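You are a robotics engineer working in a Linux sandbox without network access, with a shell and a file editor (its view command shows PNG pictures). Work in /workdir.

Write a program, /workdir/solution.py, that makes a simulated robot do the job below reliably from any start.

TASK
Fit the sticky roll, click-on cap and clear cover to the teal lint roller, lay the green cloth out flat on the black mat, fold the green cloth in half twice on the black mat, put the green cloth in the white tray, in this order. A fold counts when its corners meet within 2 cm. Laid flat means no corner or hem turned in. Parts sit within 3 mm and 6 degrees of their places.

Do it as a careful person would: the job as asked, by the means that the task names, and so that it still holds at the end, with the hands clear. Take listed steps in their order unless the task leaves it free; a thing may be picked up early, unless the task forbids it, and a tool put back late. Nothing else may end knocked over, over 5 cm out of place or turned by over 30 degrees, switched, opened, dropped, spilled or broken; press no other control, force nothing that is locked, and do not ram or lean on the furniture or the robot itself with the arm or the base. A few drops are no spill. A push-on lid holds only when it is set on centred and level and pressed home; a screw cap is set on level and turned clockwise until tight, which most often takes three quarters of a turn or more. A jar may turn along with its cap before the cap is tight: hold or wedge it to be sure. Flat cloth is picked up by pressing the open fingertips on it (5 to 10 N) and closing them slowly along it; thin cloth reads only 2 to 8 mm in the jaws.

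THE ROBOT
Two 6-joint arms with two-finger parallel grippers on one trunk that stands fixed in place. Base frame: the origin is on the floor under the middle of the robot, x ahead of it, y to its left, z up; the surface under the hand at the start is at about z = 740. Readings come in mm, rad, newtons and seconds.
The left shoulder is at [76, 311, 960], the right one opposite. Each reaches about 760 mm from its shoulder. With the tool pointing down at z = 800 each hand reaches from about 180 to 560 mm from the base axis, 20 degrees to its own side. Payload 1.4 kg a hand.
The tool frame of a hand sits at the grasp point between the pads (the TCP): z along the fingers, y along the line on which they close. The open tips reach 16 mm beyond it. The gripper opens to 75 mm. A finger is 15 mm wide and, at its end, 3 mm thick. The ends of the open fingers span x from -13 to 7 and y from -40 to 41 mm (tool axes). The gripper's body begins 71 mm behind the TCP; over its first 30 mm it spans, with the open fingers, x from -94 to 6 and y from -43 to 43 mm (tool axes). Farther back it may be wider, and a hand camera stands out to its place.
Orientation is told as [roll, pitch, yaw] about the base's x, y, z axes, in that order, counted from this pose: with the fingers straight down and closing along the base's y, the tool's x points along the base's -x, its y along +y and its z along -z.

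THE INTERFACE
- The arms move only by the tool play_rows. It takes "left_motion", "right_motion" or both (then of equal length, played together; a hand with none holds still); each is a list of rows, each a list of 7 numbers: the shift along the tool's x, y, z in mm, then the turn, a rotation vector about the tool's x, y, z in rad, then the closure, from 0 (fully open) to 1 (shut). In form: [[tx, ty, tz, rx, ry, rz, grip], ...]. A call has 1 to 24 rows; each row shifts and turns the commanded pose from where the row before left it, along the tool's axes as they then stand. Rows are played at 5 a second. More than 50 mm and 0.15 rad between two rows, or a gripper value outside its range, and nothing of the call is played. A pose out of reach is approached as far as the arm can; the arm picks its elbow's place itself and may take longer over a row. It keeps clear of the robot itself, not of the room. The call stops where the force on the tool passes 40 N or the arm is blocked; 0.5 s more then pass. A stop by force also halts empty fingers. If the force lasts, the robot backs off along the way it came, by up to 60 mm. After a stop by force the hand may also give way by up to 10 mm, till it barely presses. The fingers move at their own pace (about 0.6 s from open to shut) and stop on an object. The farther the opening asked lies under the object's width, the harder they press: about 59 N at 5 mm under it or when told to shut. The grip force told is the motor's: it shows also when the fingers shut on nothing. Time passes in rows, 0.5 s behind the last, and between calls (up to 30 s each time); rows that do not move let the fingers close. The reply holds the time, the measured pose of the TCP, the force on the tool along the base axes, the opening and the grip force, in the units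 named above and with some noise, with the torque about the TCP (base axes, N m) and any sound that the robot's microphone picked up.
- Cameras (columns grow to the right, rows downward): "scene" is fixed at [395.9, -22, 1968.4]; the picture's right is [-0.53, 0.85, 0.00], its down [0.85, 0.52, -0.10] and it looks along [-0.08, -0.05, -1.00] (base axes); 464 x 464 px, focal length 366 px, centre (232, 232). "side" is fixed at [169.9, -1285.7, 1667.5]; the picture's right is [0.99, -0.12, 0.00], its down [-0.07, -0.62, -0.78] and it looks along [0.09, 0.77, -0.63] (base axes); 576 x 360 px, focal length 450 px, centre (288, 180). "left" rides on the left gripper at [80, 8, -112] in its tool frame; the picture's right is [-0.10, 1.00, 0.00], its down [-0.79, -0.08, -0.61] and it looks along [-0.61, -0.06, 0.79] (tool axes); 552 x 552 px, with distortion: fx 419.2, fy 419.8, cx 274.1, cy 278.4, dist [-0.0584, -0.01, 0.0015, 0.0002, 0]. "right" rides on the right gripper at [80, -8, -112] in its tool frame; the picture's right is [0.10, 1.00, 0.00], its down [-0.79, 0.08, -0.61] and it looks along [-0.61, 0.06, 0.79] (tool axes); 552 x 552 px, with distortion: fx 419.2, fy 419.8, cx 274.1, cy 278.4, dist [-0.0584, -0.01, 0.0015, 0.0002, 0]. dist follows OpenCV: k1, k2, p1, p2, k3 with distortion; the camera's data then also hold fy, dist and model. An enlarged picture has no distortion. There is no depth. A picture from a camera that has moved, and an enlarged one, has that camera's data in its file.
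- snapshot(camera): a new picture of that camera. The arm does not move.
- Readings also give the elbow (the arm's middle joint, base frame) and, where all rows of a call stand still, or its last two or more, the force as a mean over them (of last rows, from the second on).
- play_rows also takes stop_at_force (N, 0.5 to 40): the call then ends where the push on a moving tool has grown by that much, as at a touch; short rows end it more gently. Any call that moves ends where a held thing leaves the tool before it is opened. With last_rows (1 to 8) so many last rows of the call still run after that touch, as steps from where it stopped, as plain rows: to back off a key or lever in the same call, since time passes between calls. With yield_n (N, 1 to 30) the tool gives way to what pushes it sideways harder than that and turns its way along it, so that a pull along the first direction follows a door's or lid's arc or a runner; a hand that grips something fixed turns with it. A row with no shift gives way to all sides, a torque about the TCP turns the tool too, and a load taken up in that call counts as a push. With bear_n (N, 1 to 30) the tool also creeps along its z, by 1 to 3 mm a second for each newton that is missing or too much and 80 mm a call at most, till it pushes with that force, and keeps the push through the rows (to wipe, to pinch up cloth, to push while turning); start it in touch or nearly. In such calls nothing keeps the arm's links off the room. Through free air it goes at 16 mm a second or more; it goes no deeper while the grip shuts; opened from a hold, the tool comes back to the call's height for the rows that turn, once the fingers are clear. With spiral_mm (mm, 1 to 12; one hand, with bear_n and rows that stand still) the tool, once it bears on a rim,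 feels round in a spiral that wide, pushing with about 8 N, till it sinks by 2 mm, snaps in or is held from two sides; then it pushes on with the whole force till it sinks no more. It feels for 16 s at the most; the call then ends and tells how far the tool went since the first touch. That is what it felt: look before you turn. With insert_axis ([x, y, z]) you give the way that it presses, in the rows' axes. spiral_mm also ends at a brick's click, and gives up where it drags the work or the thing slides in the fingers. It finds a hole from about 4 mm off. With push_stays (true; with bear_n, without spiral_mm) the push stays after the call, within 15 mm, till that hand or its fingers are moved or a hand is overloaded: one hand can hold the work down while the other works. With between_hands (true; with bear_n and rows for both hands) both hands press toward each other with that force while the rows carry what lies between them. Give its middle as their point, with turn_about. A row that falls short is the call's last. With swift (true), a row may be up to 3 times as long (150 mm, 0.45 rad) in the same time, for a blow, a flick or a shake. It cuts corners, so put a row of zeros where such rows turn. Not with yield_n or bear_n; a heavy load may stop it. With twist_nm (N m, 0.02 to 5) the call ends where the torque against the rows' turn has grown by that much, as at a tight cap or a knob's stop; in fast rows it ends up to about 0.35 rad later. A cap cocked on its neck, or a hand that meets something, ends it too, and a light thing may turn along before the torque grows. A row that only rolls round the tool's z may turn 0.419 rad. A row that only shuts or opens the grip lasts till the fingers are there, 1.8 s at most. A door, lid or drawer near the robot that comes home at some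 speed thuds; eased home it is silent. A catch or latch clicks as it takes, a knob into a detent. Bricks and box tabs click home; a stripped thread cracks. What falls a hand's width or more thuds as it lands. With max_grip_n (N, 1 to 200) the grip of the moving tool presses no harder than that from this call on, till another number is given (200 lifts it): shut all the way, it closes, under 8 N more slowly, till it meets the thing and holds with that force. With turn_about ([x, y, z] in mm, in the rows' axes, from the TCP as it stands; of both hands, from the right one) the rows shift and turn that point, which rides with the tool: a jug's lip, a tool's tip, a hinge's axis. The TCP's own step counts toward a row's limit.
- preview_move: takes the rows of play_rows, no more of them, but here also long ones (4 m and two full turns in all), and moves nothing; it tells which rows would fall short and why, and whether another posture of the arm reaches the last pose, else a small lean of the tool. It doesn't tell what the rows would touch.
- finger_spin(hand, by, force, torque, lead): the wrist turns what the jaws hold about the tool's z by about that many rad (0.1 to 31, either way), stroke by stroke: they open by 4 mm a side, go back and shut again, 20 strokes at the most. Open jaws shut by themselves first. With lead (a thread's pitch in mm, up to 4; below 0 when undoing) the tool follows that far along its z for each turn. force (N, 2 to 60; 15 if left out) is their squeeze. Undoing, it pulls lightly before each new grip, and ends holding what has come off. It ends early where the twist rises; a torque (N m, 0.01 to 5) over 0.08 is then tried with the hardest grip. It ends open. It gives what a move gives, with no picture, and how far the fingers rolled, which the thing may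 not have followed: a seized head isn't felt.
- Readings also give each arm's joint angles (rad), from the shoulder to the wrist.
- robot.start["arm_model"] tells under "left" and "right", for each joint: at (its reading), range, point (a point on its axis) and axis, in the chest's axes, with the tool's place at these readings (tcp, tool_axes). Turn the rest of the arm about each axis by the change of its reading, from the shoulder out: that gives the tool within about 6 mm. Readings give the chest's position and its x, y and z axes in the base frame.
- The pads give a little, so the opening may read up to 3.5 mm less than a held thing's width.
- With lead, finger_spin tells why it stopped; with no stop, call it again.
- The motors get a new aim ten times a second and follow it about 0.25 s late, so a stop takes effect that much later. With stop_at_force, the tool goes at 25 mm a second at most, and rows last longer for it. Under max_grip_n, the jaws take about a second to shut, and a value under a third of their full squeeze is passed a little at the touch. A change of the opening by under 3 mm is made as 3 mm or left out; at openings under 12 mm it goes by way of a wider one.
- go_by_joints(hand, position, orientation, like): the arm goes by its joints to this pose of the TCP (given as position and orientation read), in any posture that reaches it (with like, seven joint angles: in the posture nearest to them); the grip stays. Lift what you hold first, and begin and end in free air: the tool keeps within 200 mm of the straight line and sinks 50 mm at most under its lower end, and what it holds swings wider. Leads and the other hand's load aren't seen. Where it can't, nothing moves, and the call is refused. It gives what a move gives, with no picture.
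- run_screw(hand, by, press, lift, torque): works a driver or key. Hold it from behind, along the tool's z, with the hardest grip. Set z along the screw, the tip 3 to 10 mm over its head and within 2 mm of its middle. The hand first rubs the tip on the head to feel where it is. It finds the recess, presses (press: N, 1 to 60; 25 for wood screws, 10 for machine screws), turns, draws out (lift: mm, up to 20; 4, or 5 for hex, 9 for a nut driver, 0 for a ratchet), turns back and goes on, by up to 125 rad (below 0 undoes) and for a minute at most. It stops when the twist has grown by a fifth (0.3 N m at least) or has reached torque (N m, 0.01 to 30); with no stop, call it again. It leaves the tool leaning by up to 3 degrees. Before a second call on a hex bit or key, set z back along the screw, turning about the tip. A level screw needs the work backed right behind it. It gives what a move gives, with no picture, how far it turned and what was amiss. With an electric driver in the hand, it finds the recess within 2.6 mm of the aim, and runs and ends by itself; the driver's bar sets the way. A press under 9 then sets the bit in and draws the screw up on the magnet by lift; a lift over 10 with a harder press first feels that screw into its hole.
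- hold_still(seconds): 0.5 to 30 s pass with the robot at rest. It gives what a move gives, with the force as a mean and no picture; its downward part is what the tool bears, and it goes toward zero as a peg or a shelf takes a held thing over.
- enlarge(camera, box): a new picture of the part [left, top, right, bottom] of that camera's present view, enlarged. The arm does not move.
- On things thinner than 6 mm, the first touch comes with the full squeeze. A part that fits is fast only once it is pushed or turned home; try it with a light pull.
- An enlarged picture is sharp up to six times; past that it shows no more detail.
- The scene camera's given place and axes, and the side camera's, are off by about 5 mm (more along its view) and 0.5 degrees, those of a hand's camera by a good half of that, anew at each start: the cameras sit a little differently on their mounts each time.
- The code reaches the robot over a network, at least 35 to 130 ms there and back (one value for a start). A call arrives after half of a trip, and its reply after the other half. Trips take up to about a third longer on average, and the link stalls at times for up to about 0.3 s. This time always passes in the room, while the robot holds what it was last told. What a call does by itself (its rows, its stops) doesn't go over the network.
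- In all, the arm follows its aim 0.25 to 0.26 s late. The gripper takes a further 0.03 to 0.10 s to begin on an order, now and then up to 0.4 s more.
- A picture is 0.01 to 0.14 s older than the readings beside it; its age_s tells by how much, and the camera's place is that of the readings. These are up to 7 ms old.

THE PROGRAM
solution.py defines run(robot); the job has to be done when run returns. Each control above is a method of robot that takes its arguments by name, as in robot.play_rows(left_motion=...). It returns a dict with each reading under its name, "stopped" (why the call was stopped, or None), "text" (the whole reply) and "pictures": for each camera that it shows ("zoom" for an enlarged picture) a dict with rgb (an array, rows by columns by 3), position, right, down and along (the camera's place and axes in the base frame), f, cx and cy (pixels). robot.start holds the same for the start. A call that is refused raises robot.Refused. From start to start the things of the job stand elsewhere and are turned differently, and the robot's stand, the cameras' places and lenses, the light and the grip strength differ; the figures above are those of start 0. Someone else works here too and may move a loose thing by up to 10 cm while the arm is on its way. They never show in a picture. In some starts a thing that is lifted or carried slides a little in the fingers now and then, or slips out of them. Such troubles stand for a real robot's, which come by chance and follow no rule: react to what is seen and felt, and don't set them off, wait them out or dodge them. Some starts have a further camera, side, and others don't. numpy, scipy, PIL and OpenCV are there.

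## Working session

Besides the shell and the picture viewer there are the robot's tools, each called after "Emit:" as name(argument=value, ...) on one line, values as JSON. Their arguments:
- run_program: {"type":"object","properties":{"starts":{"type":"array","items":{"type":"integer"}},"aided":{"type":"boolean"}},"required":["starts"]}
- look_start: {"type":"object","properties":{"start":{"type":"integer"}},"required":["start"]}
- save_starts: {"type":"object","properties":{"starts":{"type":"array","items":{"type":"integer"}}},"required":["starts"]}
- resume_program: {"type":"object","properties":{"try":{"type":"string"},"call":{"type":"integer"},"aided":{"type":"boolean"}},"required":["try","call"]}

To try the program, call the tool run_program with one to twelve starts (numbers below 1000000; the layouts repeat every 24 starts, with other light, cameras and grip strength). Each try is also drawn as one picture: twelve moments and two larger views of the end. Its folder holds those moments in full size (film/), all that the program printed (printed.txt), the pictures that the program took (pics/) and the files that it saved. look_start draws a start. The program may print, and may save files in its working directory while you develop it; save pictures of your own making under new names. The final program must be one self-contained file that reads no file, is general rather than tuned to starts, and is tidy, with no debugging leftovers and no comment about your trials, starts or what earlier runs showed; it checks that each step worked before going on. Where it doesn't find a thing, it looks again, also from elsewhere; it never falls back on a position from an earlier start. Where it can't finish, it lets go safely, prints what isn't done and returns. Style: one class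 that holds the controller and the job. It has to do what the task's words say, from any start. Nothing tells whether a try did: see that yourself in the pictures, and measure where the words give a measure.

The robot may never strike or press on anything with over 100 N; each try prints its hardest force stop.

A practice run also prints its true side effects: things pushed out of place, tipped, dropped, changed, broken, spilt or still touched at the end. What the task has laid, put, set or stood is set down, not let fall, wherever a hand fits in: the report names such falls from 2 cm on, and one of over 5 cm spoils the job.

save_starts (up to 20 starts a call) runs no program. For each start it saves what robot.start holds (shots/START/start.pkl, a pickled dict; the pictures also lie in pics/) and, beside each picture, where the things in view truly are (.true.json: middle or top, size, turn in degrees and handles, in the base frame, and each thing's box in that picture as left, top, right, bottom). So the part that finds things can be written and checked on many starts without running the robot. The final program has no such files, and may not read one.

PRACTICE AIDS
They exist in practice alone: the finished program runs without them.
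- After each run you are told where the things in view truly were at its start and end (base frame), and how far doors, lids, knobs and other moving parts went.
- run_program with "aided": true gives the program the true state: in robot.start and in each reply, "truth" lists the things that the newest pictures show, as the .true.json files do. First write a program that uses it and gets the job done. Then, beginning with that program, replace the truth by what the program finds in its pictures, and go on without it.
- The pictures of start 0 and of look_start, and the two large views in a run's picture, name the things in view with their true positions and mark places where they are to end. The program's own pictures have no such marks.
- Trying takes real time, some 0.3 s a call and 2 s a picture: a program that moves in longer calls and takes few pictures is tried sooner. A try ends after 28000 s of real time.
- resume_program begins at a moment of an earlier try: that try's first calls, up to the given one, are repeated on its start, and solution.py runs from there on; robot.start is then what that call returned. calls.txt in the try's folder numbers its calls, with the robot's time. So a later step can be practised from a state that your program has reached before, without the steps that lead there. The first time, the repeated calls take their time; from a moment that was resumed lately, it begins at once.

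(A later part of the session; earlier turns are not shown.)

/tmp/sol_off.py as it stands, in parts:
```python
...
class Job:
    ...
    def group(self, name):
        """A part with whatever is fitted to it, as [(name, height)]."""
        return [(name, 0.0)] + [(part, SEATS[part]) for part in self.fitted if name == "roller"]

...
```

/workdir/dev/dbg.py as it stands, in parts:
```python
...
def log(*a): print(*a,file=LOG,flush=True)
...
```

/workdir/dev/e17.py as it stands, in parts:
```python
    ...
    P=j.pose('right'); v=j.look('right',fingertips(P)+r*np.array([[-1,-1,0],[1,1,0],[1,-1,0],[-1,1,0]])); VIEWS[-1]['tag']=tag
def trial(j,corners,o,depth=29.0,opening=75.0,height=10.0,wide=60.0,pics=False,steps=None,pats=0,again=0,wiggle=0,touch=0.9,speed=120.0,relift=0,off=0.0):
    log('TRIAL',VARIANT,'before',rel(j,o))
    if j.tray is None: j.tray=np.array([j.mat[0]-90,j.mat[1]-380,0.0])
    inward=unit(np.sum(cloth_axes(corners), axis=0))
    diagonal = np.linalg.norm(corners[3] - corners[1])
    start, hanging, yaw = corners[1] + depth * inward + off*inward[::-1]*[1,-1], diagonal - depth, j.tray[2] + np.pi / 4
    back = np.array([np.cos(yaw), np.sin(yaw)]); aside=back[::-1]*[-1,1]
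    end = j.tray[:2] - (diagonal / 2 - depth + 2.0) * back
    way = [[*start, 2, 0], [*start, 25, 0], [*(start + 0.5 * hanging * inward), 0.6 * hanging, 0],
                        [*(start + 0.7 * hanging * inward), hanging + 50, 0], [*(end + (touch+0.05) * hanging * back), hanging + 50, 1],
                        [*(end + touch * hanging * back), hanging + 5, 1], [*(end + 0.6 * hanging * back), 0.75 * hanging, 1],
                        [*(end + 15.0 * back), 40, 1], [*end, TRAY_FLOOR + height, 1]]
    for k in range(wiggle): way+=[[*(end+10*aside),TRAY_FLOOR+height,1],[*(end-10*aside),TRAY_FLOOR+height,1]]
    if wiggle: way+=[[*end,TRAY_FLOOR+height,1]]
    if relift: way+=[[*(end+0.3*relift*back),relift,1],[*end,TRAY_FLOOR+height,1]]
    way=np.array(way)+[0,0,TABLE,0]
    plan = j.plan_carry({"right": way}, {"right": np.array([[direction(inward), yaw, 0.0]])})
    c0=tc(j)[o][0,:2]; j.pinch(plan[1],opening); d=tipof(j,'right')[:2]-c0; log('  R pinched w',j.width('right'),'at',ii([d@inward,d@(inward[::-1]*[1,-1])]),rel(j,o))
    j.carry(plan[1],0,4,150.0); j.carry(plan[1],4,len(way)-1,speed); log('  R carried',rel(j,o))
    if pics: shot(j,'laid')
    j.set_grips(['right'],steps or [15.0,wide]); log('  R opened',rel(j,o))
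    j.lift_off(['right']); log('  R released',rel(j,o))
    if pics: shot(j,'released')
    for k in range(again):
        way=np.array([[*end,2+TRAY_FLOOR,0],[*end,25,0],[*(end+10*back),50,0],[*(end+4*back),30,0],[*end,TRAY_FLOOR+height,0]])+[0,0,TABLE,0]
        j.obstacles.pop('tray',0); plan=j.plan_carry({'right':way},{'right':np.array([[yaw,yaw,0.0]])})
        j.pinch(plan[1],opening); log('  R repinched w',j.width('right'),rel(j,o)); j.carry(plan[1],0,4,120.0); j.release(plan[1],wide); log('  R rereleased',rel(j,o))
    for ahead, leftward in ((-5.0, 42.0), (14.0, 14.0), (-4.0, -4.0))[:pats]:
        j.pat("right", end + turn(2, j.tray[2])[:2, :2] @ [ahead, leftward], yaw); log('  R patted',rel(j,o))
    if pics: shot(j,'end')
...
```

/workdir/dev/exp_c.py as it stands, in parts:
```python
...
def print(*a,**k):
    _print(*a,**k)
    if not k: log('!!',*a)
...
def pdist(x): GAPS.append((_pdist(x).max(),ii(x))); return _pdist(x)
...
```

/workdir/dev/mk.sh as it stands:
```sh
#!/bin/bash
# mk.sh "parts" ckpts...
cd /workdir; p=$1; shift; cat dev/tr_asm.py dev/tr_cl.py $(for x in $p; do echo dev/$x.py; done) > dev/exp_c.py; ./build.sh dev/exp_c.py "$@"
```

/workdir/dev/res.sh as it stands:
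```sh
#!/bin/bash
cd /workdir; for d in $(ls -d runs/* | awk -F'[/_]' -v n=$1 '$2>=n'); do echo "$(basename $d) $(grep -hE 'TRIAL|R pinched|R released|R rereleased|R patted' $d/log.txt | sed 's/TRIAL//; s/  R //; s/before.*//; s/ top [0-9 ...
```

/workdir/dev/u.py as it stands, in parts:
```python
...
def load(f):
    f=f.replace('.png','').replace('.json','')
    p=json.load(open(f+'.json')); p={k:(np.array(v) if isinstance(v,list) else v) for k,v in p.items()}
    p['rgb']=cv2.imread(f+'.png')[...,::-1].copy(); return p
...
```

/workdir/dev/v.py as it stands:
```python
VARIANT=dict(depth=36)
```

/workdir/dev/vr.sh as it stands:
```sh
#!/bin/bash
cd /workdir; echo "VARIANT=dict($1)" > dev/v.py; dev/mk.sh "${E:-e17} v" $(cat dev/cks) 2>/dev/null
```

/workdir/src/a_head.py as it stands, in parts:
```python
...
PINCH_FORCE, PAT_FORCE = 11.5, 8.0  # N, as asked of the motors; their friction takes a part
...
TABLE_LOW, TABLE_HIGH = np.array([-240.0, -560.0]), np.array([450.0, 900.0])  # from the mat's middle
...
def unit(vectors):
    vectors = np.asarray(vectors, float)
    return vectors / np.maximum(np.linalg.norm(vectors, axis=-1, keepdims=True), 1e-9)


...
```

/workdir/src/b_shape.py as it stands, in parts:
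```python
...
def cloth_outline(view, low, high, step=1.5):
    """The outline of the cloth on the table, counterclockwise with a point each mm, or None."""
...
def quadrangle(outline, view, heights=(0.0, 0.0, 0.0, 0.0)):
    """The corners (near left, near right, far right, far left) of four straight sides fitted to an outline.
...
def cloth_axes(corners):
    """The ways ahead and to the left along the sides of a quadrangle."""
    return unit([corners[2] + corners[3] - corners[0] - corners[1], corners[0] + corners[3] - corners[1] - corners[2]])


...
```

Emit:
resume_program(try="082_start16", call=339, aided=true)

```text
start 16: the program ran to its end; ended at 620 s after 11 calls; force stops 0; side effects: none; picture: runs/089_start16/film.png
truly, at the start (base frame, mm): teal lint roller middle [488.0, 141.0, 832.0], turned 3.0 degrees; sticky roll middle [657.0, 150.0, 790.0], turned -42.0 degrees; clear cover middle [671.0, 281.0, 800.0], turned -137.0 degrees; click-on cap middle [501.0, 391.0, 746.0], turned -118.0 degrees; green cloth middle [338.0, 241.0, 763.0], its own corners [[244.0, 267.0, 742.0], [339.0, 198.0, 741.0], [275.0, 181.0, 763.0], [411.0, 377.0, 744.0]], 23% lying open; black mat top [475.0, -155.0, 740.0], turned -90.0 degrees; cloth tray top [385.0, -535.0, 744.0], turned -90.0 degrees
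truly, at the end (base frame, mm): teal lint roller middle [418.0, 550.0, 832.0], turned 61.0 degrees; clear cover middle [418.0, 552.0, 874.0], turned -97.0 degrees; green cloth middle [387.0, -544.0, 757.0], its own corners [[307.0, -610.0, 775.0], [304.0, -614.0, 768.0], [305.0, -614.0, 764.0], [323.0, -613.0, 749.0]], 24% lying open; black mat top [475.0, -155.0, 740.0], turned -90.0 degrees; cloth tray top [385.0, -535.0, 744.0], turned -90.0 degrees; white tray middle [385.0, -535.0, 752.0], turned -90.0 degrees; chair glide pack middle [570.0, -530.0, 749.0], turned 0.0 degrees; upholstery soap pack middle [570.0, -445.0, 749.0], turned 0.0 degrees
```

```bash
cd /workdir; dev/res.sh 85
```

```text
085_start16  {'pics': True, 'pats': 0, 'again': 1} |pinched w 8.8 [[1, 3], [1, 2], [2, 5]] z[10, 25, 29, 42] sp 5/32|released [[-1, 1], [-4, 0], [-3, 9]] z[6, 10, 12, 26] sp 9/22|rereleased [[-1, 2], [-6, 1], [-8, 13]] z[6, 9, 11, 22] sp 15/22|
086_start16  {'off': -7} |pinched w 7.3 at [22, 5] [[5, -4], [1, -1], [11, 1]] z[6, 13, 24, 29] sp 11/26|released [[13, -28], [1, -21], [1, -15]] z[6, 11, 14, 34] sp 31/32|
087_start16  {'off': 7} |pinched w 7.8 at [20, -17] [[3, 1], [6, 5], [5, 9]] z[6, 18, 28, 29] sp 10/25|released [[-1, -5], [-3, -7], [-4, 6]] z[11, 20, 26, 33] sp 13/23|
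088_start16  {'depth': 22} |pinched w 6.2 at [14, -2] [[1, 1], [-1, -1], [4, 8]] z[2, 12, 20, 22] sp 10/22|released [[12, -6], [9, -8], [5, 2]] z[7, 14, 17, 27] sp 13/21|
089_start16  {'depth': 36} |pinched w 9.6 at [28, -3] [[2, 8], [-2, 11], [4, 8]] z[6, 27, 32, 38] sp 11/33|released [[-18, -1], [-19, -1], [-16, 3]] z[9, 24, 28, 35] sp 19/31|
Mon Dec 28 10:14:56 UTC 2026
```

```bash
cd /workdir; python3 - <<'P'
s=open('dev/e17.py').read()
s=s.replace("off=0.0):","off=0.0,force=11.5,n=0):\n    global PINCH_FORCE; PINCH_FORCE=force")
open('dev/e17.py','w').write(s)
P
dev/vr.sh "force=20"
```

```text
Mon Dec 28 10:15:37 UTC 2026
```

Emit:
resume_program(try="082_start16", call=339, aided=true)

```text
start 16: the program ran to its end; ended at 621 s after 11 calls; force stops 0; side effects: none; picture: runs/090_start16/film.png
truly, at the start (base frame, mm): teal lint roller middle [488.0, 141.0, 832.0], turned 3.0 degrees; sticky roll middle [657.0, 150.0, 790.0], turned -42.0 degrees; clear cover middle [671.0, 281.0, 800.0], turned -137.0 degrees; click-on cap middle [501.0, 391.0, 746.0], turned -118.0 degrees; green cloth middle [338.0, 241.0, 763.0], its own corners [[244.0, 267.0, 742.0], [339.0, 198.0, 741.0], [275.0, 181.0, 763.0], [411.0, 377.0, 744.0]], 23% lying open; black mat top [475.0, -155.0, 740.0], turned -90.0 degrees; cloth tray top [385.0, -535.0, 744.0], turned -90.0 degrees
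truly, at the end (base frame, mm): teal lint roller middle [418.0, 550.0, 832.0], turned 61.0 degrees; clear cover middle [418.0, 552.0, 874.0], turned -97.0 degrees; green cloth middle [384.0, -541.0, 753.0], its own corners [[307.0, -607.0, 776.0], [307.0, -616.0, 767.0], [310.0, -615.0, 764.0], [310.0, -617.0, 750.0]], 25% lying open; black mat top [475.0, -155.0, 740.0], turned -90.0 degrees; cloth tray top [385.0, -535.0, 744.0], turned -90.0 degrees; white tray middle [385.0, -535.0, 752.0], turned -90.0 degrees; chair glide pack middle [570.0, -530.0, 749.0], turned 0.0 degrees; upholstery soap pack middle [570.0, -445.0, 749.0], turned 0.0 degrees
```

```bash
cd /workdir; dev/vr.sh "force=20,depth=26"
```

```text
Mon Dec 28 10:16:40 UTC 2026
```

Emit:
resume_program(try="082_start16", call=339, aided=true)

```text
start 16: the program ran to its end; ended at 621 s after 11 calls; force stops 0; side effects: none; picture: runs/091_start16/film.png
truly, at the start (base frame, mm): teal lint roller middle [488.0, 141.0, 832.0], turned 3.0 degrees; sticky roll middle [657.0, 150.0, 790.0], turned -42.0 degrees; clear cover middle [671.0, 281.0, 800.0], turned -137.0 degrees; click-on cap middle [501.0, 391.0, 746.0], turned -118.0 degrees; green cloth middle [338.0, 241.0, 763.0], its own corners [[244.0, 267.0, 742.0], [339.0, 198.0, 741.0], [275.0, 181.0, 763.0], [411.0, 377.0, 744.0]], 23% lying open; black mat top [475.0, -155.0, 740.0], turned -90.0 degrees; cloth tray top [385.0, -535.0, 744.0], turned -90.0 degrees
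truly, at the end (base frame, mm): teal lint roller middle [418.0, 550.0, 832.0], turned 61.0 degrees; clear cover middle [418.0, 552.0, 874.0], turned -97.0 degrees; green cloth middle [383.0, -539.0, 753.0], its own corners [[316.0, -616.0, 770.0], [310.0, -618.0, 762.0], [318.0, -620.0, 759.0], [311.0, -616.0, 750.0]], 25% lying open; black mat top [475.0, -155.0, 740.0], turned -90.0 degrees; cloth tray top [385.0, -535.0, 744.0], turned -90.0 degrees; white tray middle [385.0, -535.0, 752.0], turned -90.0 degrees; chair glide pack middle [570.0, -530.0, 749.0], turned 0.0 degrees; upholstery soap pack middle [570.0, -445.0, 749.0], turned 0.0 degrees
```

```bash
cd /workdir; dev/vr.sh "force=20,depth=33"
```

```text
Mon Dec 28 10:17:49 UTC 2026
```

Emit:
resume_program(try="082_start16", call=339, aided=true)

```text
start 16: the program ran to its end; ended at 620 s after 11 calls; force stops 0; side effects: none; picture: runs/092_start16/film.png
truly, at the start (base frame, mm): teal lint roller middle [488.0, 141.0, 832.0], turned 3.0 degrees; sticky roll middle [657.0, 150.0, 790.0], turned -42.0 degrees; clear cover middle [671.0, 281.0, 800.0], turned -137.0 degrees; click-on cap middle [501.0, 391.0, 746.0], turned -118.0 degrees; green cloth middle [338.0, 241.0, 763.0], its own corners [[244.0, 267.0, 742.0], [339.0, 198.0, 741.0], [275.0, 181.0, 763.0], [411.0, 377.0, 744.0]], 23% lying open; black mat top [475.0, -155.0, 740.0], turned -90.0 degrees; cloth tray top [385.0, -535.0, 744.0], turned -90.0 degrees
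truly, at the end (base frame, mm): teal lint roller middle [418.0, 550.0, 832.0], turned 61.0 degrees; clear cover middle [418.0, 552.0, 874.0], turned -97.0 degrees; green cloth middle [394.0, -525.0, 758.0], its own corners [[310.0, -619.0, 766.0], [312.0, -627.0, 758.0], [313.0, -624.0, 755.0], [384.0, -347.0, 745.0]], 31% lying open; black mat top [475.0, -155.0, 740.0], turned -90.0 degrees; cloth tray top [385.0, -535.0, 744.0], turned -90.0 degrees; white tray middle [385.0, -535.0, 752.0], turned -90.0 degrees; chair glide pack middle [570.0, -530.0, 749.0], turned 0.0 degrees; upholstery soap pack middle [570.0, -445.0, 749.0], turned 0.0 degrees
```

```bash
cd /workdir; dev/vr.sh "force=5"
```

```text
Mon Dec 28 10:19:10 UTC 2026
```

Emit:
resume_program(try="082_start16", call=339, aided=true)

```text
start 16: the program ran to its end; ended at 621 s after 11 calls; force stops 0; side effects: none; picture: runs/093_start16/film.png
truly, at the start (base frame, mm): teal lint roller middle [488.0, 141.0, 832.0], turned 3.0 degrees; sticky roll middle [657.0, 150.0, 790.0], turned -42.0 degrees; clear cover middle [671.0, 281.0, 800.0], turned -137.0 degrees; click-on cap middle [501.0, 391.0, 746.0], turned -118.0 degrees; green cloth middle [338.0, 241.0, 763.0], its own corners [[244.0, 267.0, 742.0], [339.0, 198.0, 741.0], [275.0, 181.0, 763.0], [411.0, 377.0, 744.0]], 23% lying open; black mat top [475.0, -155.0, 740.0], turned -90.0 degrees; cloth tray top [385.0, -535.0, 744.0], turned -90.0 degrees
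truly, at the end (base frame, mm): teal lint roller middle [418.0, 550.0, 832.0], turned 61.0 degrees; clear cover middle [418.0, 552.0, 874.0], turned -97.0 degrees; green cloth middle [381.0, -538.0, 752.0], its own corners [[305.0, -606.0, 769.0], [305.0, -616.0, 754.0], [308.0, -614.0, 751.0], [308.0, -614.0, 747.0]], 26% lying open; black mat top [475.0, -155.0, 740.0], turned -90.0 degrees; cloth tray top [385.0, -535.0, 744.0], turned -90.0 degrees; white tray middle [385.0, -535.0, 752.0], turned -90.0 degrees; chair glide pack middle [570.0, -530.0, 749.0], turned 0.0 degrees; upholstery soap pack middle [570.0, -445.0, 749.0], turned 0.0 degrees
```

```bash
cd /workdir; dev/vr.sh "depth=36,height=35"
```

```text
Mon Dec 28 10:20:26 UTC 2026
```

Emit:
resume_program(try="082_start16", call=339, aided=true)

```text
start 16: the program ran to its end; ended at 620 s after 11 calls; force stops 0; side effects: none; picture: runs/094_start16/film.png
truly, at the start (base frame, mm): teal lint roller middle [488.0, 141.0, 832.0], turned 3.0 degrees; sticky roll middle [657.0, 150.0, 790.0], turned -42.0 degrees; clear cover middle [671.0, 281.0, 800.0], turned -137.0 degrees; click-on cap middle [501.0, 391.0, 746.0], turned -118.0 degrees; green cloth middle [338.0, 241.0, 763.0], its own corners [[244.0, 267.0, 742.0], [339.0, 198.0, 741.0], [275.0, 181.0, 763.0], [411.0, 377.0, 744.0]], 23% lying open; black mat top [475.0, -155.0, 740.0], turned -90.0 degrees; cloth tray top [385.0, -535.0, 744.0], turned -90.0 degrees
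truly, at the end (base frame, mm): teal lint roller middle [418.0, 550.0, 832.0], turned 61.0 degrees; clear cover middle [418.0, 552.0, 874.0], turned -97.0 degrees; green cloth middle [386.0, -553.0, 757.0], its own corners [[308.0, -621.0, 769.0], [310.0, -633.0, 761.0], [317.0, -634.0, 760.0], [329.0, -631.0, 748.0]], 25% lying open; black mat top [475.0, -155.0, 740.0], turned -90.0 degrees; cloth tray top [385.0, -535.0, 744.0], turned -90.0 degrees; white tray middle [385.0, -535.0, 752.0], turned -90.0 degrees; chair glide pack middle [570.0, -530.0, 749.0], turned 0.0 degrees; upholstery soap pack middle [570.0, -445.0, 749.0], turned 0.0 degrees
```

```bash
cd /workdir; dev/vr.sh "off=-7,height=35"
```

```text
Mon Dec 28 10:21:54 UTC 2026
```

Emit:
resume_program(try="082_start16", call=339, aided=true)

```text
start 16: the program ran to its end; ended at 621 s after 11 calls; force stops 0; side effects: none; picture: runs/095_start16/film.png
truly, at the start (base frame, mm): teal lint roller middle [488.0, 141.0, 832.0], turned 3.0 degrees; sticky roll middle [657.0, 150.0, 790.0], turned -42.0 degrees; clear cover middle [671.0, 281.0, 800.0], turned -137.0 degrees; click-on cap middle [501.0, 391.0, 746.0], turned -118.0 degrees; green cloth middle [338.0, 241.0, 763.0], its own corners [[244.0, 267.0, 742.0], [339.0, 198.0, 741.0], [275.0, 181.0, 763.0], [411.0, 377.0, 744.0]], 23% lying open; black mat top [475.0, -155.0, 740.0], turned -90.0 degrees; cloth tray top [385.0, -535.0, 744.0], turned -90.0 degrees
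truly, at the end (base frame, mm): teal lint roller middle [418.0, 550.0, 832.0], turned 61.0 degrees; clear cover middle [418.0, 552.0, 874.0], turned -97.0 degrees; green cloth middle [375.0, -544.0, 759.0], its own corners [[298.0, -610.0, 786.0], [297.0, -615.0, 770.0], [305.0, -614.0, 768.0], [317.0, -622.0, 750.0]], 23% lying open; black mat top [475.0, -155.0, 740.0], turned -90.0 degrees; cloth tray top [385.0, -535.0, 744.0], turned -90.0 degrees; white tray middle [385.0, -535.0, 752.0], turned -90.0 degrees; chair glide pack middle [570.0, -530.0, 749.0], turned 0.0 degrees; upholstery soap pack middle [570.0, -445.0, 749.0], turned 0.0 degrees
```

```bash
cd /workdir; dev/res.sh 90
```

```text
090_start16  {'force': 20} |pinched w 7.8 at [20, 8] [[3, 3], [-1, 4], [3, 7]] z[10, 28, 31, 43] sp 8/34|released [[0, 2], [-3, 1], [-3, 10]] z[10, 24, 27, 36] sp 10/28|
091_start16  {'force': 20, 'depth': 26} |pinched w 7.5 at [17, -4] [[2, 0], [4, -6], [8, 1]] z[11, 21, 21, 30] sp 8/21|released [[7, -4], [-1, -2], [5, 0]] z[10, 19, 22, 30] sp 8/21|
092_start16  {'force': 20, 'depth': 33} |pinched w 8.3 at [25, -1] [[1, 6], [-4, 6], [6, 5]] z[9, 25, 29, 39] sp 10/31|released [[-72, -277], [-73, -280], [-75, -272]] z[5, 15, 18, 26] sp 289/289|
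093_start16  {'force': 5} |pinched w 8.3 at [20, 2] [[-1, 5], [-4, 8], [-1, 9]] z[10, 25, 28, 43] sp 9/34|released [[0, 0], [-3, -2], [-3, 8]] z[7, 11, 14, 29] sp 10/24|
094_start16  {'depth': 36, 'height': 35} |pinched w 9.6 at [28, -4] [[1, 9], [-1, 9], [4, 8]] z[7, 27, 32, 39] sp 9/33|released [[-12, -3], [-19, -2], [-21, 10]] z[8, 20, 21, 29] sp 23/31|
095_start16  {'off': -7, 'height': 35} |pinched w 7.0 at [22, 5] [[4, -1], [1, 0], [7, 2]] z[8, 15, 25, 29] sp 7/22|released [[-12, 8], [-20, 7], [-19, 12]] z[10, 28, 30, 46] sp 22/42|
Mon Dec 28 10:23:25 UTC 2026
```

```bash
cd /workdir; cat > dev/st2.py <<'P'
import sys,re,ast,glob,numpy as np
from scipy.spatial.distance import pdist
R=[]
for f in sorted(sum([glob.glob('/workdir/runs/'+p+'/log.txt') for p in sys.argv[1:]],[])):
    L=open(f).read().split('\n'); S=None
    for k,l in enumerate(L):
        m=re.search(r'(\[\[[-\d, \[\]]+\]\]) open',l); c=np.array(ast.literal_eval(m.group(1)),float) if m else None
        if "pinch ['stow']" in l and c is not None:
            o=np.argsort(last[:,2]); S=last[o]; m2=re.search(r"'r', ([\d.]+), (\[[-\d, ]+\]), \[(-?\d+)",l); w=float(m2.group(1)); tip=np.array(ast.literal_eval(m2.group(2)))[:2]; a=np.radians(float(m2.group(3))); P=c[o]; head=f[14:-8]+' '+l.split()[0]
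        if c is None: continue
        last=c
        if S is not None and ' released' in l:
            ax=np.array([[np.cos(a),np.sin(a)],[np.sin(a),-np.cos(a)]]); ax2=np.array([[1,1],[1,-1]])/2**.5
            at=ax@(tip-S[0,:2]); b=(S[1:,:2]-S[0,:2])@ax.T; e=(c[o][1:,:2]-c[o][0,:2])@ax2.T; p=(P[1:,:2]-P[0,:2])@ax.T
            R.append((at[0],f"{head:22s} w{w:4.1f} at {at[0]:3.0f} {at[1]:3.0f} | others before {b.mean(0).round()} pinch {p.mean(0).round()} z{P[0,2]-740:3.0f} after {e.mean(0).round()} change {(e-b).mean(0).round()} sp {pdist(S[:,:2]).max():.0f}->{pdist(c[:,:2]).max():.0f}")); S=None
for r in sorted(R): print(r[1])
P
python3 dev/st2.py '0[5-8]*'
```

```text
Traceback (most recent call last):
  File "/workdir/dev/st2.py", line 9, in <module>
    o=np.argsort(last[:,2]); S=last[o]; m2=re.search(r"'r', ([\d.]+), (\[[-\d, ]+\]), \[(-?\d+)",l); w=float(m2.group(1)); tip=np.array(ast.literal_eval(m2.group(2)))[:2]; a=np.radians(float(m2.group(3))); P=c[o]; head=f[14:-8]+' '+l.split()[0]
                                                                                                             ^^^^^^^^
AttributeError: 'NoneType' object has no attribute 'group'
```

```bash
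cd /workdir; sed -i "s/if \"pinch \['stow'\]\" in l and c is not None:/if \"pinch ['stow']\" in l and c is not None and re.search(r\"'r', ([\\\\d.]+), (\\\\[[-\\\\d, ]+\\\\]), \\\\[(-?\\\\d+)\",l):/" dev/st2.py; sed -n 8p dev/st2.py; python3 dev/st2.py '0[5-8]*'
```

```text
        if "pinch ['stow']" in l and c is not None and re.search(r"'r', ([\d.]+), (\[[-\d, ]+\]), \[(-?\d+)",l):
061_start18 #805       w 6.6 at   3   8 | others before [-11.   4.] pinch [-10.   3.] z  2 after [-10.   6.] change [1. 2.] sp 19->16
061_start18 #972       w 8.6 at  10  18 | others before [-6. 15.] pinch [-6.  1.] z  7 after [-12.  -6.] change [ -6. -21.] sp 23->21
061_start0 #553        w 6.8 at  11  10 | others before [-3.  8.] pinch [-1.  3.] z  9 after [-2.  8.] change [1. 0.] sp 15->16
061_start0 #405        w 7.6 at  12  10 | others before [-3. 14.] pinch [1. 3.] z  3 after [-9. 20.] change [-6.  6.] sp 28->26
061_start19 #397       w 8.4 at  12  -3 | others before [-6.  9.] pinch [-4.  2.] z  6 after [-5.  4.] change [ 0. -6.] sp 22->15
061_start21 #645       w 7.4 at  14  -2 | others before [3. 9.] pinch [10.  1.] z  7 after [ 5. 10.] change [2. 1.] sp 30->22
082_start20 #795       w 6.6 at  15 -11 | others before [-2. -9.] pinch [-1. -1.] z  6 after [ -8. -17.] change [-6. -8.] sp 14->21
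061_start14 #858       w 9.0 at  15   4 | others before [-2. -4.] pinch [-3.  3.] z 10 after [-4. -6.] change [-2. -2.] sp 18->16
082_start16 #1134      w 7.5 at  16   7 | others before [ 0. -0.] pinch [1. 1.] z  8 after [ 2. -6.] change [ 2. -5.] sp 11->15
082_start20 #646       w10.0 at  16   3 | others before [-4. 14.] pinch [-1.  3.] z  7 after [-9. -0.] change [ -6. -14.] sp 19->19
082_start20 #926       w 8.2 at  16  -4 | others before [-0.  1.] pinch [-3.  3.] z 19 after [-1.  5.] change [-1.  4.] sp 15->14
061_start21 #989       w 8.2 at  17   3 | others before [-1. 14.] pinch [1. 2.] z 11 after [-6. -4.] change [ -5. -18.] sp 22->16
061_start14 #993       w 7.0 at  17  19 | others before [ 5. 10.] pinch [3. 4.] z 16 after [-4. -8.] change [ -8. -17.] sp 27->24
061_start18 #599       w10.1 at  18   4 | others before [-5.  3.] pinch [-4. -1.] z 14 after [-11.   3.] change [-7.  1.] sp 10->18
061_start0 #994        w 8.7 at  18   2 | others before [ 1. -3.] pinch [ 3. -0.] z 15 after [ -3. -14.] change [ -4. -10.] sp 20->23
061_start5 #822        w 6.8 at  19  17 | others before [7. 3.] pinch [2. 1.] z 23 after [11.  4.] change [4. 0.] sp 31->30
061_start18 #416       w 7.5 at  20  -1 | others before [ 3. -0.] pinch [4. 3.] z 11 after [ 6. -5.] change [ 4. -5.] sp 15->15
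082_start19 #578       w 8.8 at  20   1 | others before [-1. -2.] pinch [ 1. -9.] z  5 after [ -0. -11.] change [ 1. -8.] sp 6->13
061_start0 #726        w 9.9 at  20   8 | others before [-3. -1.] pinch [-2. -8.] z 14 after [-0.  2.] change [3. 3.] sp 9->10
082_start16 #347       w 8.3 at  21   6 | others before [-1. -3.] pinch [ 4. -6.] z  8 after [ -7. -19.] change [ -6. -16.] sp 10->27
061_start5 #1277       w 8.4 at  21   2 | others before [ 5. 10.] pinch [4. 6.] z 22 after [4. 5.] change [-1. -5.] sp 26->22
082_start15 #936       w 9.7 at  21  -0 | others before [1. 1.] pinch [ 2. -0.] z 12 after [ 2. -5.] change [ 1. -6.] sp 13->14
082_start16 #689       w 9.1 at  21  16 | others before [0. 4.] pinch [ 2. -1.] z  6 after [1. 8.] change [1. 4.] sp 8->11
082_start19 #757       w 9.1 at  21   3 | others before [1. 4.] pinch [6. 7.] z  8 after [1. 3.] change [ 0. -1.] sp 8->7
082_start20 #465       w 8.4 at  22  -6 | others before [-1. -7.] pinch [ 1. -1.] z 14 after [ -7. -12.] change [-6. -5.] sp 12->15
061_start5 #592        w 9.6 at  23   4 | others before [0. 6.] pinch [ 4. -7.] z  6 after [-1. 22.] change [-1. 16.] sp 10->24
082_start20 #313       w10.6 at  23  -5 | others before [-0.  3.] pinch [4. 3.] z 20 after [3. 9.] change [3. 6.] sp 9->11
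081_start0 #268        w11.0 at  23   9 | others before [ 3. -4.] pinch [ 3. -7.] z 14 after [-0. -1.] change [-3.  4.] sp 12->12
061_start14 #410       w 9.8 at  23   3 | others before [3. 3.] pinch [ 2. 10.] z 19 after [2. 1.] change [-1. -2.] sp 13->17
082_start16 #876       w 8.3 at  24  15 | others before [0. 2.] pinch [ 2. -0.] z 20 after [2. 4.] change [2. 2.] sp 10->10
082_start15 #549       w10.1 at  24   4 | others before [1. 5.] pinch [ -2. -12.] z  2 after [1. 7.] change [0. 3.] sp 7->10
082_start16 #491       w10.9 at  24   6 | others before [4. 9.] pinch [ 2. 14.] z 17 after [4. 8.] change [ 1. -2.] sp 14->13
061_start19 #534       w 8.0 at  25  -4 | others before [ 14. -14.] pinch [16.  3.] z 23 after [14. -6.] change [-0.  8.] sp 29->23
061_start14 #285       w10.1 at  25  18 | others before [2. 3.] pinch [1. 4.] z 15 after [-1. -2.] change [-3. -5.] sp 10->12
061_start21 #358       w 9.1 at  25 -15 | others before [-2.  0.] pinch [-1. -8.] z  9 after [-3.  3.] change [-2.  3.] sp 7->13
061_start14 #619       w 9.0 at  25  -2 | others before [ 3. -1.] pinch [5. 5.] z  6 after [ 2. -4.] change [-1. -3.] sp 8->16
082_start15 #400       w10.1 at  25  20 | others before [3. 7.] pinch [ 4. 12.] z 17 after [4. 3.] change [ 1. -4.] sp 10->10
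061_start18 #299       w 9.4 at  27   2 | others before [7. 2.] pinch [ 5. -5.] z  8 after [ -1. -12.] change [ -7. -15.] sp 18->25
061_start5 #957        w10.0 at  27  -0 | others before [3. 3.] pinch [ 5. -8.] z  3 after [-0. 19.] change [-4. 16.] sp 12->23
082_start15 #788       w 9.9 at  28  18 | others before [2. 2.] pinch [ 2. -7.] z  2 after [3. 4.] change [1. 2.] sp 8->12
061_start0 #265        w11.0 at  28  12 | others before [ 4. -1.] pinch [3. 2.] z 17 after [-3.  3.] change [-7.  3.] sp 9->8
061_start5 #301        w 8.0 at  29  11 | others before [6. 1.] pinch [8. 5.] z 14 after [ 2. -3.] change [-4. -4.] sp 16->11
```

```bash
cd /workdir; cat dev/foldset.py dev/foldview.py; python3 dev/foldview.py stow '082*' | tail -20
```

```text
# collects the see_folded pictures of runs with true corners -> dev/cache/fold_<run>.pkl
import sys,pickle,glob,os; sys.path.insert(0,'dev')
import numpy as np
exec(open('dev/final_v2.py').read())
for d in sorted(sum([glob.glob('/workdir/runs/'+p) for p in sys.argv[1:]],[])):
    if not os.path.exists(d+'/data.pkl'): continue
    D=pickle.load(open(d+'/data.pkl','rb')); S=D['state']; out=[]; hands=[]; trays=[]
    for v in D['v']:
        if 'truth' not in v or 'green cloth' not in v['truth'] or 'black mat' not in v['truth']: continue
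        m=np.array(v['truth']['black mat']['top']); C=(np.array(v['truth']['green cloth']['own_corners'])-m)@turn(2,S['mat'][2]).T+[S['mat'][0],S['mat'][1],740]
        w={k:x for k,x in v.items() if k not in('truth','poses','hold')}; w['C']=C; w['run']=os.path.basename(d); w['mat']=S['mat']
        if 'farthest' in v['tag']: hands.append(w)
        elif 'see_tray' in v['tag']: trays.append(w)
        elif 'see_folded' in v['tag']: w['hands']=hands; hands=[]; out.append(w)
    pickle.dump((out,trays),open('dev/cache/fold_'+os.path.basename(d)+'.pkl','wb')); print(d,len(out),len(trays))
import sys,pickle,glob; sys.path.insert(0,'dev')
from u import tile
import numpy as np
exec(''.join(open(f).read() for f in sorted(glob.glob('src/[a-b]_*.py'))))
stage=sys.argv[1]; ims=[]
for f in sorted(sum([glob.glob('dev/cache/fold_'+p+'.pkl') for p in sys.argv[2:]],[])):
    for v in pickle.load(open(f,'rb'))[0]:
        C=v['C']; t=max(np.linalg.norm((a-b)[:2]) for a,b in itertools.combinations(C,2)); t3=max(np.linalg.norm(a-b) for a,b in itertools.combinations(C,2))
        st='first' if t>100 else 'stow' if C[:,1].mean()<v['mat'][1]-260 else 'second'
        if st!=stage: continue
        c=C.mean(0); low=c[:2]-32; im=plan_image(v,low,c[:2]+48,c[2],0.25)
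        im=np.clip(im*(190/np.percentile(im[...,1],90)),0,255).astype(np.uint8).copy()
        for p in C:
            q=(at_height(v,project(v,p),c[2])[:2]-low)/0.25; cv2.circle(im,(int(q[1]),int(q[0])),3,(255,0,0),-1); cv2.putText(im,'%d'%(p[2]-740),(int(q[1])+4,int(q[0])),0,0.4,(255,255,0))
        m=v['folded'][0][1][1] if 'folded' in v else -1
        cv2.putText(im,f"{v['run'][4:]} {v['tag'].split()[0]} m{m:.0f} t{t:.0f}/{t3:.0f}",(2,14),0,0.55,(255,255,255) if t3<20 else (255,80,255),2); ims.append(im)
tile('dev/t.png',ims,6)Traceback (most recent call last):
  File "/workdir/dev/foldview.py", line 17, in <module>
    tile('dev/t.png',ims,6)
    ~~~~^^^^^^^^^^^^^^^^^^^
  File "/workdir/dev/u.py", line 19, in tile
    H=max(i.shape[0] for i in ims);W=max(i.shape[1] for i in ims); rows=(len(ims)+cols-1)//cols
ValueError: max() iterable argument is empty
```

```bash
cd /workdir; python3 dev/foldset.py '082*'; sed -i "s/m=v\['folded'\]\[0\]\[1\]\[1\] if 'folded' in v else -1/m=-1/" dev/foldview.py; python3 dev/foldview.py stow '082*' | tail -20
```

```text
/workdir/runs/082_start15 14 18
/workdir/runs/082_start16 15 20
/workdir/runs/082_start19 10 8
/workdir/runs/082_start20 15 20
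```

View /workdir/dev/t.png

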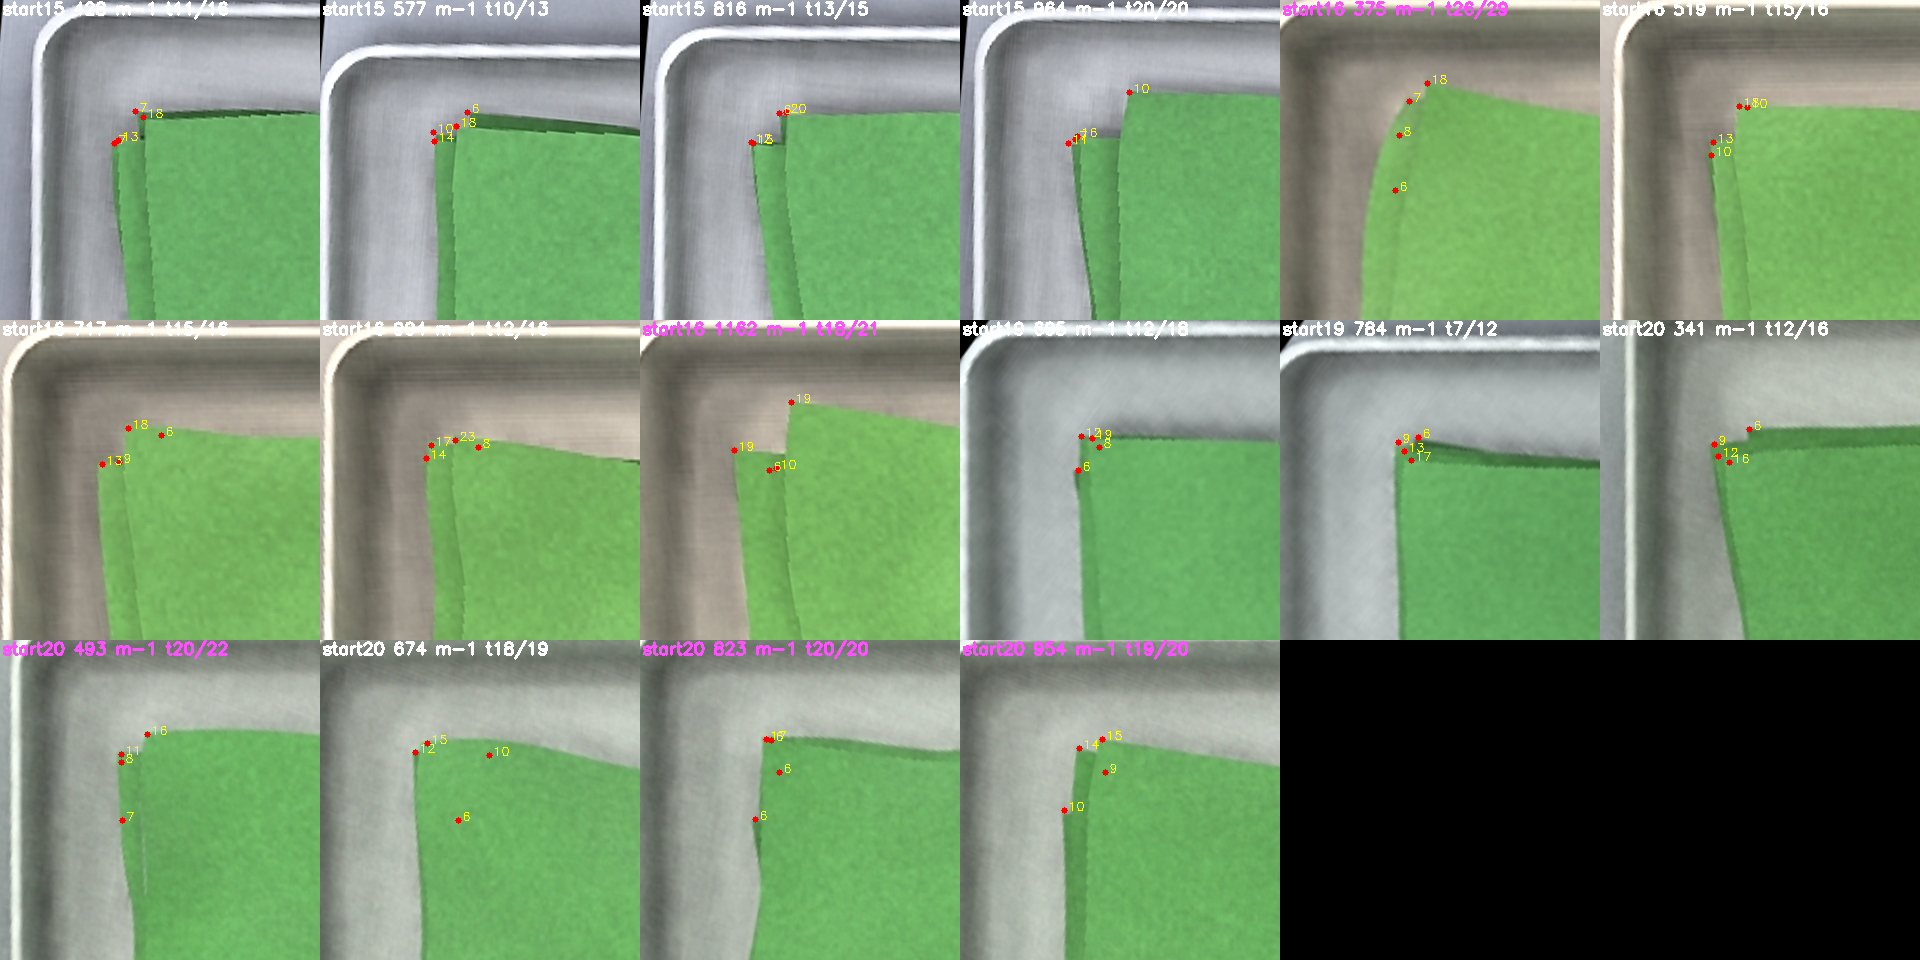

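```bash
cd /workdir; cat > dev/st3.py <<'P'
import sys,pickle,glob; sys.path.insert(0,'dev')
import numpy as np
exec(''.join(open(f).read() for f in sorted(glob.glob('src/[a-b]_*.py'))))
for f in sorted(sum([glob.glob('dev/cache/fold_'+p+'.pkl') for p in sys.argv[1:]],[])):
    V=pickle.load(open(f,'rb'))[0]
    for v,w in zip(V,V[1:]):
        sp=lambda C: pdist(C[:,:2]).max()
        if not(sp(v['C'])<40 and v['C'][:,1].mean()>v['mat'][1]-260 and w['C'][:,1].mean()<v['mat'][1]-260): continue
        o=cloth_outline(v,v['mat'][:2]+TABLE_LOW,v['mat'][:2]+TABLE_HIGH); c=quadrangle(o,v,(4.,5.,16.,16.))[0]; inward=unit(cloth_axes(c).sum(0)); lat=inward[::-1]*[1,-1]
        loc=(o-c[1])@np.array([inward,lat]).T; k=np.argsort(v['C'][:,2]); A=v['C'][k]; B=w['C'][k]
        m=[(loc[np.abs(loc[:,0]-d)<1,1].min(),loc[np.abs(loc[:,0]-d)<1,1].max()) for d in (29,36)]
        T=(A[:,:2]-c[1])@np.array([inward,lat]).T
        print(v['run'],v['tag'].split()[0].ljust(5),'span',np.round(m).ravel(),'depths',T[:,0].round(),'lat',T[:,1].round(),'L1 lat after %3.0f'%((B[0,:2]-B[1:,:2].mean(0))@[.707,-.707]),'sp %.0f->%.0f'%(sp(A),sp(B)))
P
ls dev/cache; python3 dev/st3.py '0[68]*'
```

```text
028_start1.pkl
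028_start5.pkl
029_start1.pkl
030_start1.pkl
031_start1.pkl
032_start1.pkl
033_start1.pkl
034_start12.pkl
034_start23.pkl
034_start6.pkl
034_start9.pkl
035_start23.pkl
036_start23.pkl
037_start1.pkl
038_start23.pkl
039_start1.pkl
040_start50.pkl
040_start51.pkl
040_start55.pkl
040_start59.pkl
040_start61.pkl
040_start62.pkl
fold_061_start0.pkl
fold_061_start14.pkl
fold_061_start18.pkl
fold_061_start19.pkl
fold_061_start21.pkl
fold_061_start5.pkl
fold_082_start15.pkl
fold_082_start16.pkl
fold_082_start19.pkl
fold_082_start20.pkl
061_start0 257   span [-31.  31. -37.  38.] depths [-0.  1.  3.  7.] lat [-2. -3.  2. -5.] L1 lat after  -1 sp 9->9
061_start0 397   span [-29.  30. -36.  35.] depths [14.  5. 26.  5.] lat [-10.  -4.  14.   0.] L1 lat after -20 sp 28->28
061_start0 545   span [-30.  30. -36.  37.] depths [14. 10.  6. 18.] lat [-11. -10.   2.  -0.] L1 lat after  -8 sp 15->15
061_start0 718   span [-31.  31. -36.  37.] depths [ 7.  1.  1. 10.] lat [-2. -3. -2. -5.] L1 lat after  -2 sp 9->11
061_start0 986   span [-30.  30. -38.  36.] depths [ 7.  3.  5. 15.] lat [ -1.  -2.   3. -14.] L1 lat after  15 sp 20->26
061_start14 277   span [-28.  28. -35.  34.] depths [3. 5. 2. 6.] lat [-4.  4.  1. -6.] L1 lat after   4 sp 10->16
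061_start14 402   span [-28.  28. -36.  34.] depths [3. 9. 4. 7.] lat [-3.  8. -1. -5.] L1 lat after  -5 sp 13->23
061_start14 611   span [-28.  26. -35.  31.] depths [3. 3. 6. 8.] lat [-1.  3. -4. -4.] L1 lat after   6 sp 8->17
061_start14 850   span [-28.  28. -34.  35.] depths [12. 14.  8.  7.] lat [ 7. 10. -7.  5.] L1 lat after  12 sp 18->24
061_start14 985   span [-27.  34. -33.  38.] depths [10. 13. 13. 18.] lat [ -9.  15. -12.  -1.] L1 lat after   7 sp 27->28
061_start18 291   span [-32.  29. -39.  35.] depths [-1.  1. 10.  6.] lat [-2. -1. -8. 10.] L1 lat after  15 sp 18->30
061_start18 408   span [-30.  26. -36.  32.] depths [ 6.  4.  3. 18.] lat [ 1.  3. -1.  1.] L1 lat after   5 sp 15->13
061_start18 591   span [-31.  25. -38.  32.] depths [10.  4.  2.  8.] lat [-3. -5.  4. -1.] L1 lat after  -4 sp 10->16
061_start18 797   span [-30.  26. -37.  31.] depths [21.  9.  2. 17.] lat [ -6. -12.  -1.   6.] L1 lat after  -6 sp 19->16
061_start18 964   span [-31.  28. -39.  35.] depths [15. 15.  3. 11.] lat [-17.  -7.   2.  -1.] L1 lat after   6 sp 23->20
061_start19 389   span [-30.  29. -37.  35.] depths [14.  5. 16.  6.] lat [-15.   3. -16.  -3.] L1 lat after  -5 sp 22->18
061_start19 526   span [-29.  31. -35.  37.] depths [ 4. 23. 27.  4.] lat [  1. -20. -13.  -4.] L1 lat after   6 sp 29->23
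061_start21 350   span [-32.  29. -39.  35.] depths [5. 1. 3. 7.] lat [-2. -2.  1. -5.] L1 lat after  -2 sp 7->14
061_start21 637   span [-37.  25. -43.  31.] depths [12. 10. 14. 21.] lat [-16.  10. -20. -10.] L1 lat after -11 sp 30->23
061_start21 981   span [-34.  28. -40.  35.] depths [11.  7.  3. 20.] lat [-14.  -9.   4.   6.] L1 lat after   4 sp 22->15
061_start5 293   span [-31.  28. -38.  35.] depths [-0.  0.  7. 11.] lat [-1. -2.  9. -7.] L1 lat after  -2 sp 16->12
061_start5 584   span [-32.  30. -38.  37.] depths [3. 3. 1. 5.] lat [-6. -1.  4. -2.] L1 lat after -22 sp 10->25
061_start5 814   span [-30.  31. -37.  37.] depths [ 8. 12. 12. 22.] lat [ -8. -15.  15. -14.] L1 lat after  -7 sp 31->34
061_start5 949   span [-33.  31. -40.  37.] depths [0. 2. 3. 5.] lat [-3.  0.  6. -6.] L1 lat after -19 sp 12->23
061_start5 1269  span [-31.  29. -39.  36.] depths [ 5.  4. 24.  3.] lat [-3.  5. 15.  2.] L1 lat after  -4 sp 26->22
082_start15 392   span [-29.  27. -36.  34.] depths [3. 4. 6. 7.] lat [-5.  4.  5. -2.] L1 lat after  -5 sp 10->11
082_start15 541   span [-29.  27. -35.  35.] depths [4. 2. 4. 7.] lat [-4.  1.  3. -1.] L1 lat after  -7 sp 7->10
082_start15 780   span [-30.  28. -36.  36.] depths [2. 3. 2. 7.] lat [-2.  3.  3. -4.] L1 lat after  -5 sp 8->13
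082_start15 928   span [-29.  27. -36.  32.] depths [5. 5. 7. 6.] lat [-2.  4. -8.  0.] L1 lat after   6 sp 13->20
082_start16 339   span [-31.  29. -37.  37.] depths [ 9.  7.  3. 13.] lat [ 2.  0. -2. -1.] L1 lat after  18 sp 10->26
082_start16 483   span [-34.  30. -41.  38.] depths [3. 4. 6. 9.] lat [-7.  2.  7. -3.] L1 lat after  -9 sp 14->15
082_start16 681   span [-33.  30. -40.  38.] depths [6. 4. 5. 9.] lat [-5. -2.  3. -4.] L1 lat after -10 sp 8->15
082_start16 868   span [-32.  30. -38.  40.] depths [ 4.  1.  1. 11.] lat [-2.  2. -2.  1.] L1 lat after  -6 sp 10->12
082_start16 1126  span [-31.  31. -38.  38.] depths [11. 14. 10. 11.] lat [ 3.  4. -5.  7.] L1 lat after   6 sp 11->18
082_start19 569   span [-28.  30. -34.  37.] depths [4. 4. 0. 6.] lat [-0. -2. -2. -4.] L1 lat after  10 sp 6->12
082_start19 749   span [-29.  28. -36.  36.] depths [3. 1. 5. 8.] lat [-2.  1.  5. -1.] L1 lat after  -3 sp 8->7
082_start20 305   span [-34.  28. -40.  36.] depths [ 3. -1.  2.  7.] lat [-4. -3.  1. -0.] L1 lat after -10 sp 9->12
082_start20 457   span [-32.  28. -40.  34.] depths [ 5. -0.  2.  9.] lat [ 6.  2.  0. -5.] L1 lat after  13 sp 12->20
082_start20 638   span [-35.  29. -42.  37.] depths [10.  9.  2.  6.] lat [-16. -11.   2.   3.] L1 lat after  10 sp 19->18
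082_start20 787   span [-30.  28. -37.  35.] depths [11.  5.  9. 15.] lat [11. -1.  8. -1.] L1 lat after  15 sp 14->20
082_start20 918   span [-32.  29. -39.  36.] depths [10. 13.  5.  9.] lat [ 3. 11.  5. -3.] L1 lat after  -3 sp 15->19
```

```bash
cd /workdir; dev/vr.sh "depth=26,off=-4"
```

```text
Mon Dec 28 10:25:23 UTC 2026
```

Emit:
resume_program(try="082_start16", call=339, aided=true)

```text
start 16: the program ran to its end; ended at 621 s after 11 calls; force stops 0; side effects: none; picture: runs/096_start16/film.png
truly, at the start (base frame, mm): teal lint roller middle [488.0, 141.0, 832.0], turned 3.0 degrees; sticky roll middle [657.0, 150.0, 790.0], turned -42.0 degrees; clear cover middle [671.0, 281.0, 800.0], turned -137.0 degrees; click-on cap middle [501.0, 391.0, 746.0], turned -118.0 degrees; green cloth middle [338.0, 241.0, 763.0], its own corners [[244.0, 267.0, 742.0], [339.0, 198.0, 741.0], [275.0, 181.0, 763.0], [411.0, 377.0, 744.0]], 23% lying open; black mat top [475.0, -155.0, 740.0], turned -90.0 degrees; cloth tray top [385.0, -535.0, 744.0], turned -90.0 degrees
truly, at the end (base frame, mm): teal lint roller middle [418.0, 550.0, 832.0], turned 61.0 degrees; clear cover middle [418.0, 552.0, 874.0], turned -97.0 degrees; green cloth middle [382.0, -537.0, 752.0], its own corners [[310.0, -610.0, 767.0], [308.0, -621.0, 756.0], [312.0, -618.0, 753.0], [308.0, -613.0, 748.0]], 26% lying open; black mat top [475.0, -155.0, 740.0], turned -90.0 degrees; cloth tray top [385.0, -535.0, 744.0], turned -90.0 degrees; white tray middle [385.0, -535.0, 752.0], turned -90.0 degrees; chair glide pack middle [570.0, -530.0, 749.0], turned 0.0 degrees; upholstery soap pack middle [570.0, -445.0, 749.0], turned 0.0 degrees
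```

```bash
cd /workdir; dev/vr.sh "depth=26,off=4"
```

```text
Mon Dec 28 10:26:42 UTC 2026
```

Emit:
resume_program(try="082_start16", call=339, aided=true)

```text
start 16: the program ran to its end; ended at 621 s after 11 calls; force stops 0; side effects: none; picture: runs/097_start16/film.png
truly, at the start (base frame, mm): teal lint roller middle [488.0, 141.0, 832.0], turned 3.0 degrees; sticky roll middle [657.0, 150.0, 790.0], turned -42.0 degrees; clear cover middle [671.0, 281.0, 800.0], turned -137.0 degrees; click-on cap middle [501.0, 391.0, 746.0], turned -118.0 degrees; green cloth middle [338.0, 241.0, 763.0], its own corners [[244.0, 267.0, 742.0], [339.0, 198.0, 741.0], [275.0, 181.0, 763.0], [411.0, 377.0, 744.0]], 23% lying open; black mat top [475.0, -155.0, 740.0], turned -90.0 degrees; cloth tray top [385.0, -535.0, 744.0], turned -90.0 degrees
truly, at the end (base frame, mm): teal lint roller middle [418.0, 550.0, 832.0], turned 61.0 degrees; clear cover middle [418.0, 552.0, 874.0], turned -97.0 degrees; green cloth middle [383.0, -537.0, 755.0], its own corners [[311.0, -611.0, 763.0], [306.0, -613.0, 752.0], [313.0, -615.0, 752.0], [313.0, -616.0, 749.0]], 25% lying open; black mat top [475.0, -155.0, 740.0], turned -90.0 degrees; cloth tray top [385.0, -535.0, 744.0], turned -90.0 degrees; white tray middle [385.0, -535.0, 752.0], turned -90.0 degrees; chair glide pack middle [570.0, -530.0, 749.0], turned 0.0 degrees; upholstery soap pack middle [570.0, -445.0, 749.0], turned 0.0 degrees
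```

```bash
cd /workdir; dev/vr.sh "depth=26,force=7"
```

```text
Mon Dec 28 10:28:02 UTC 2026
```

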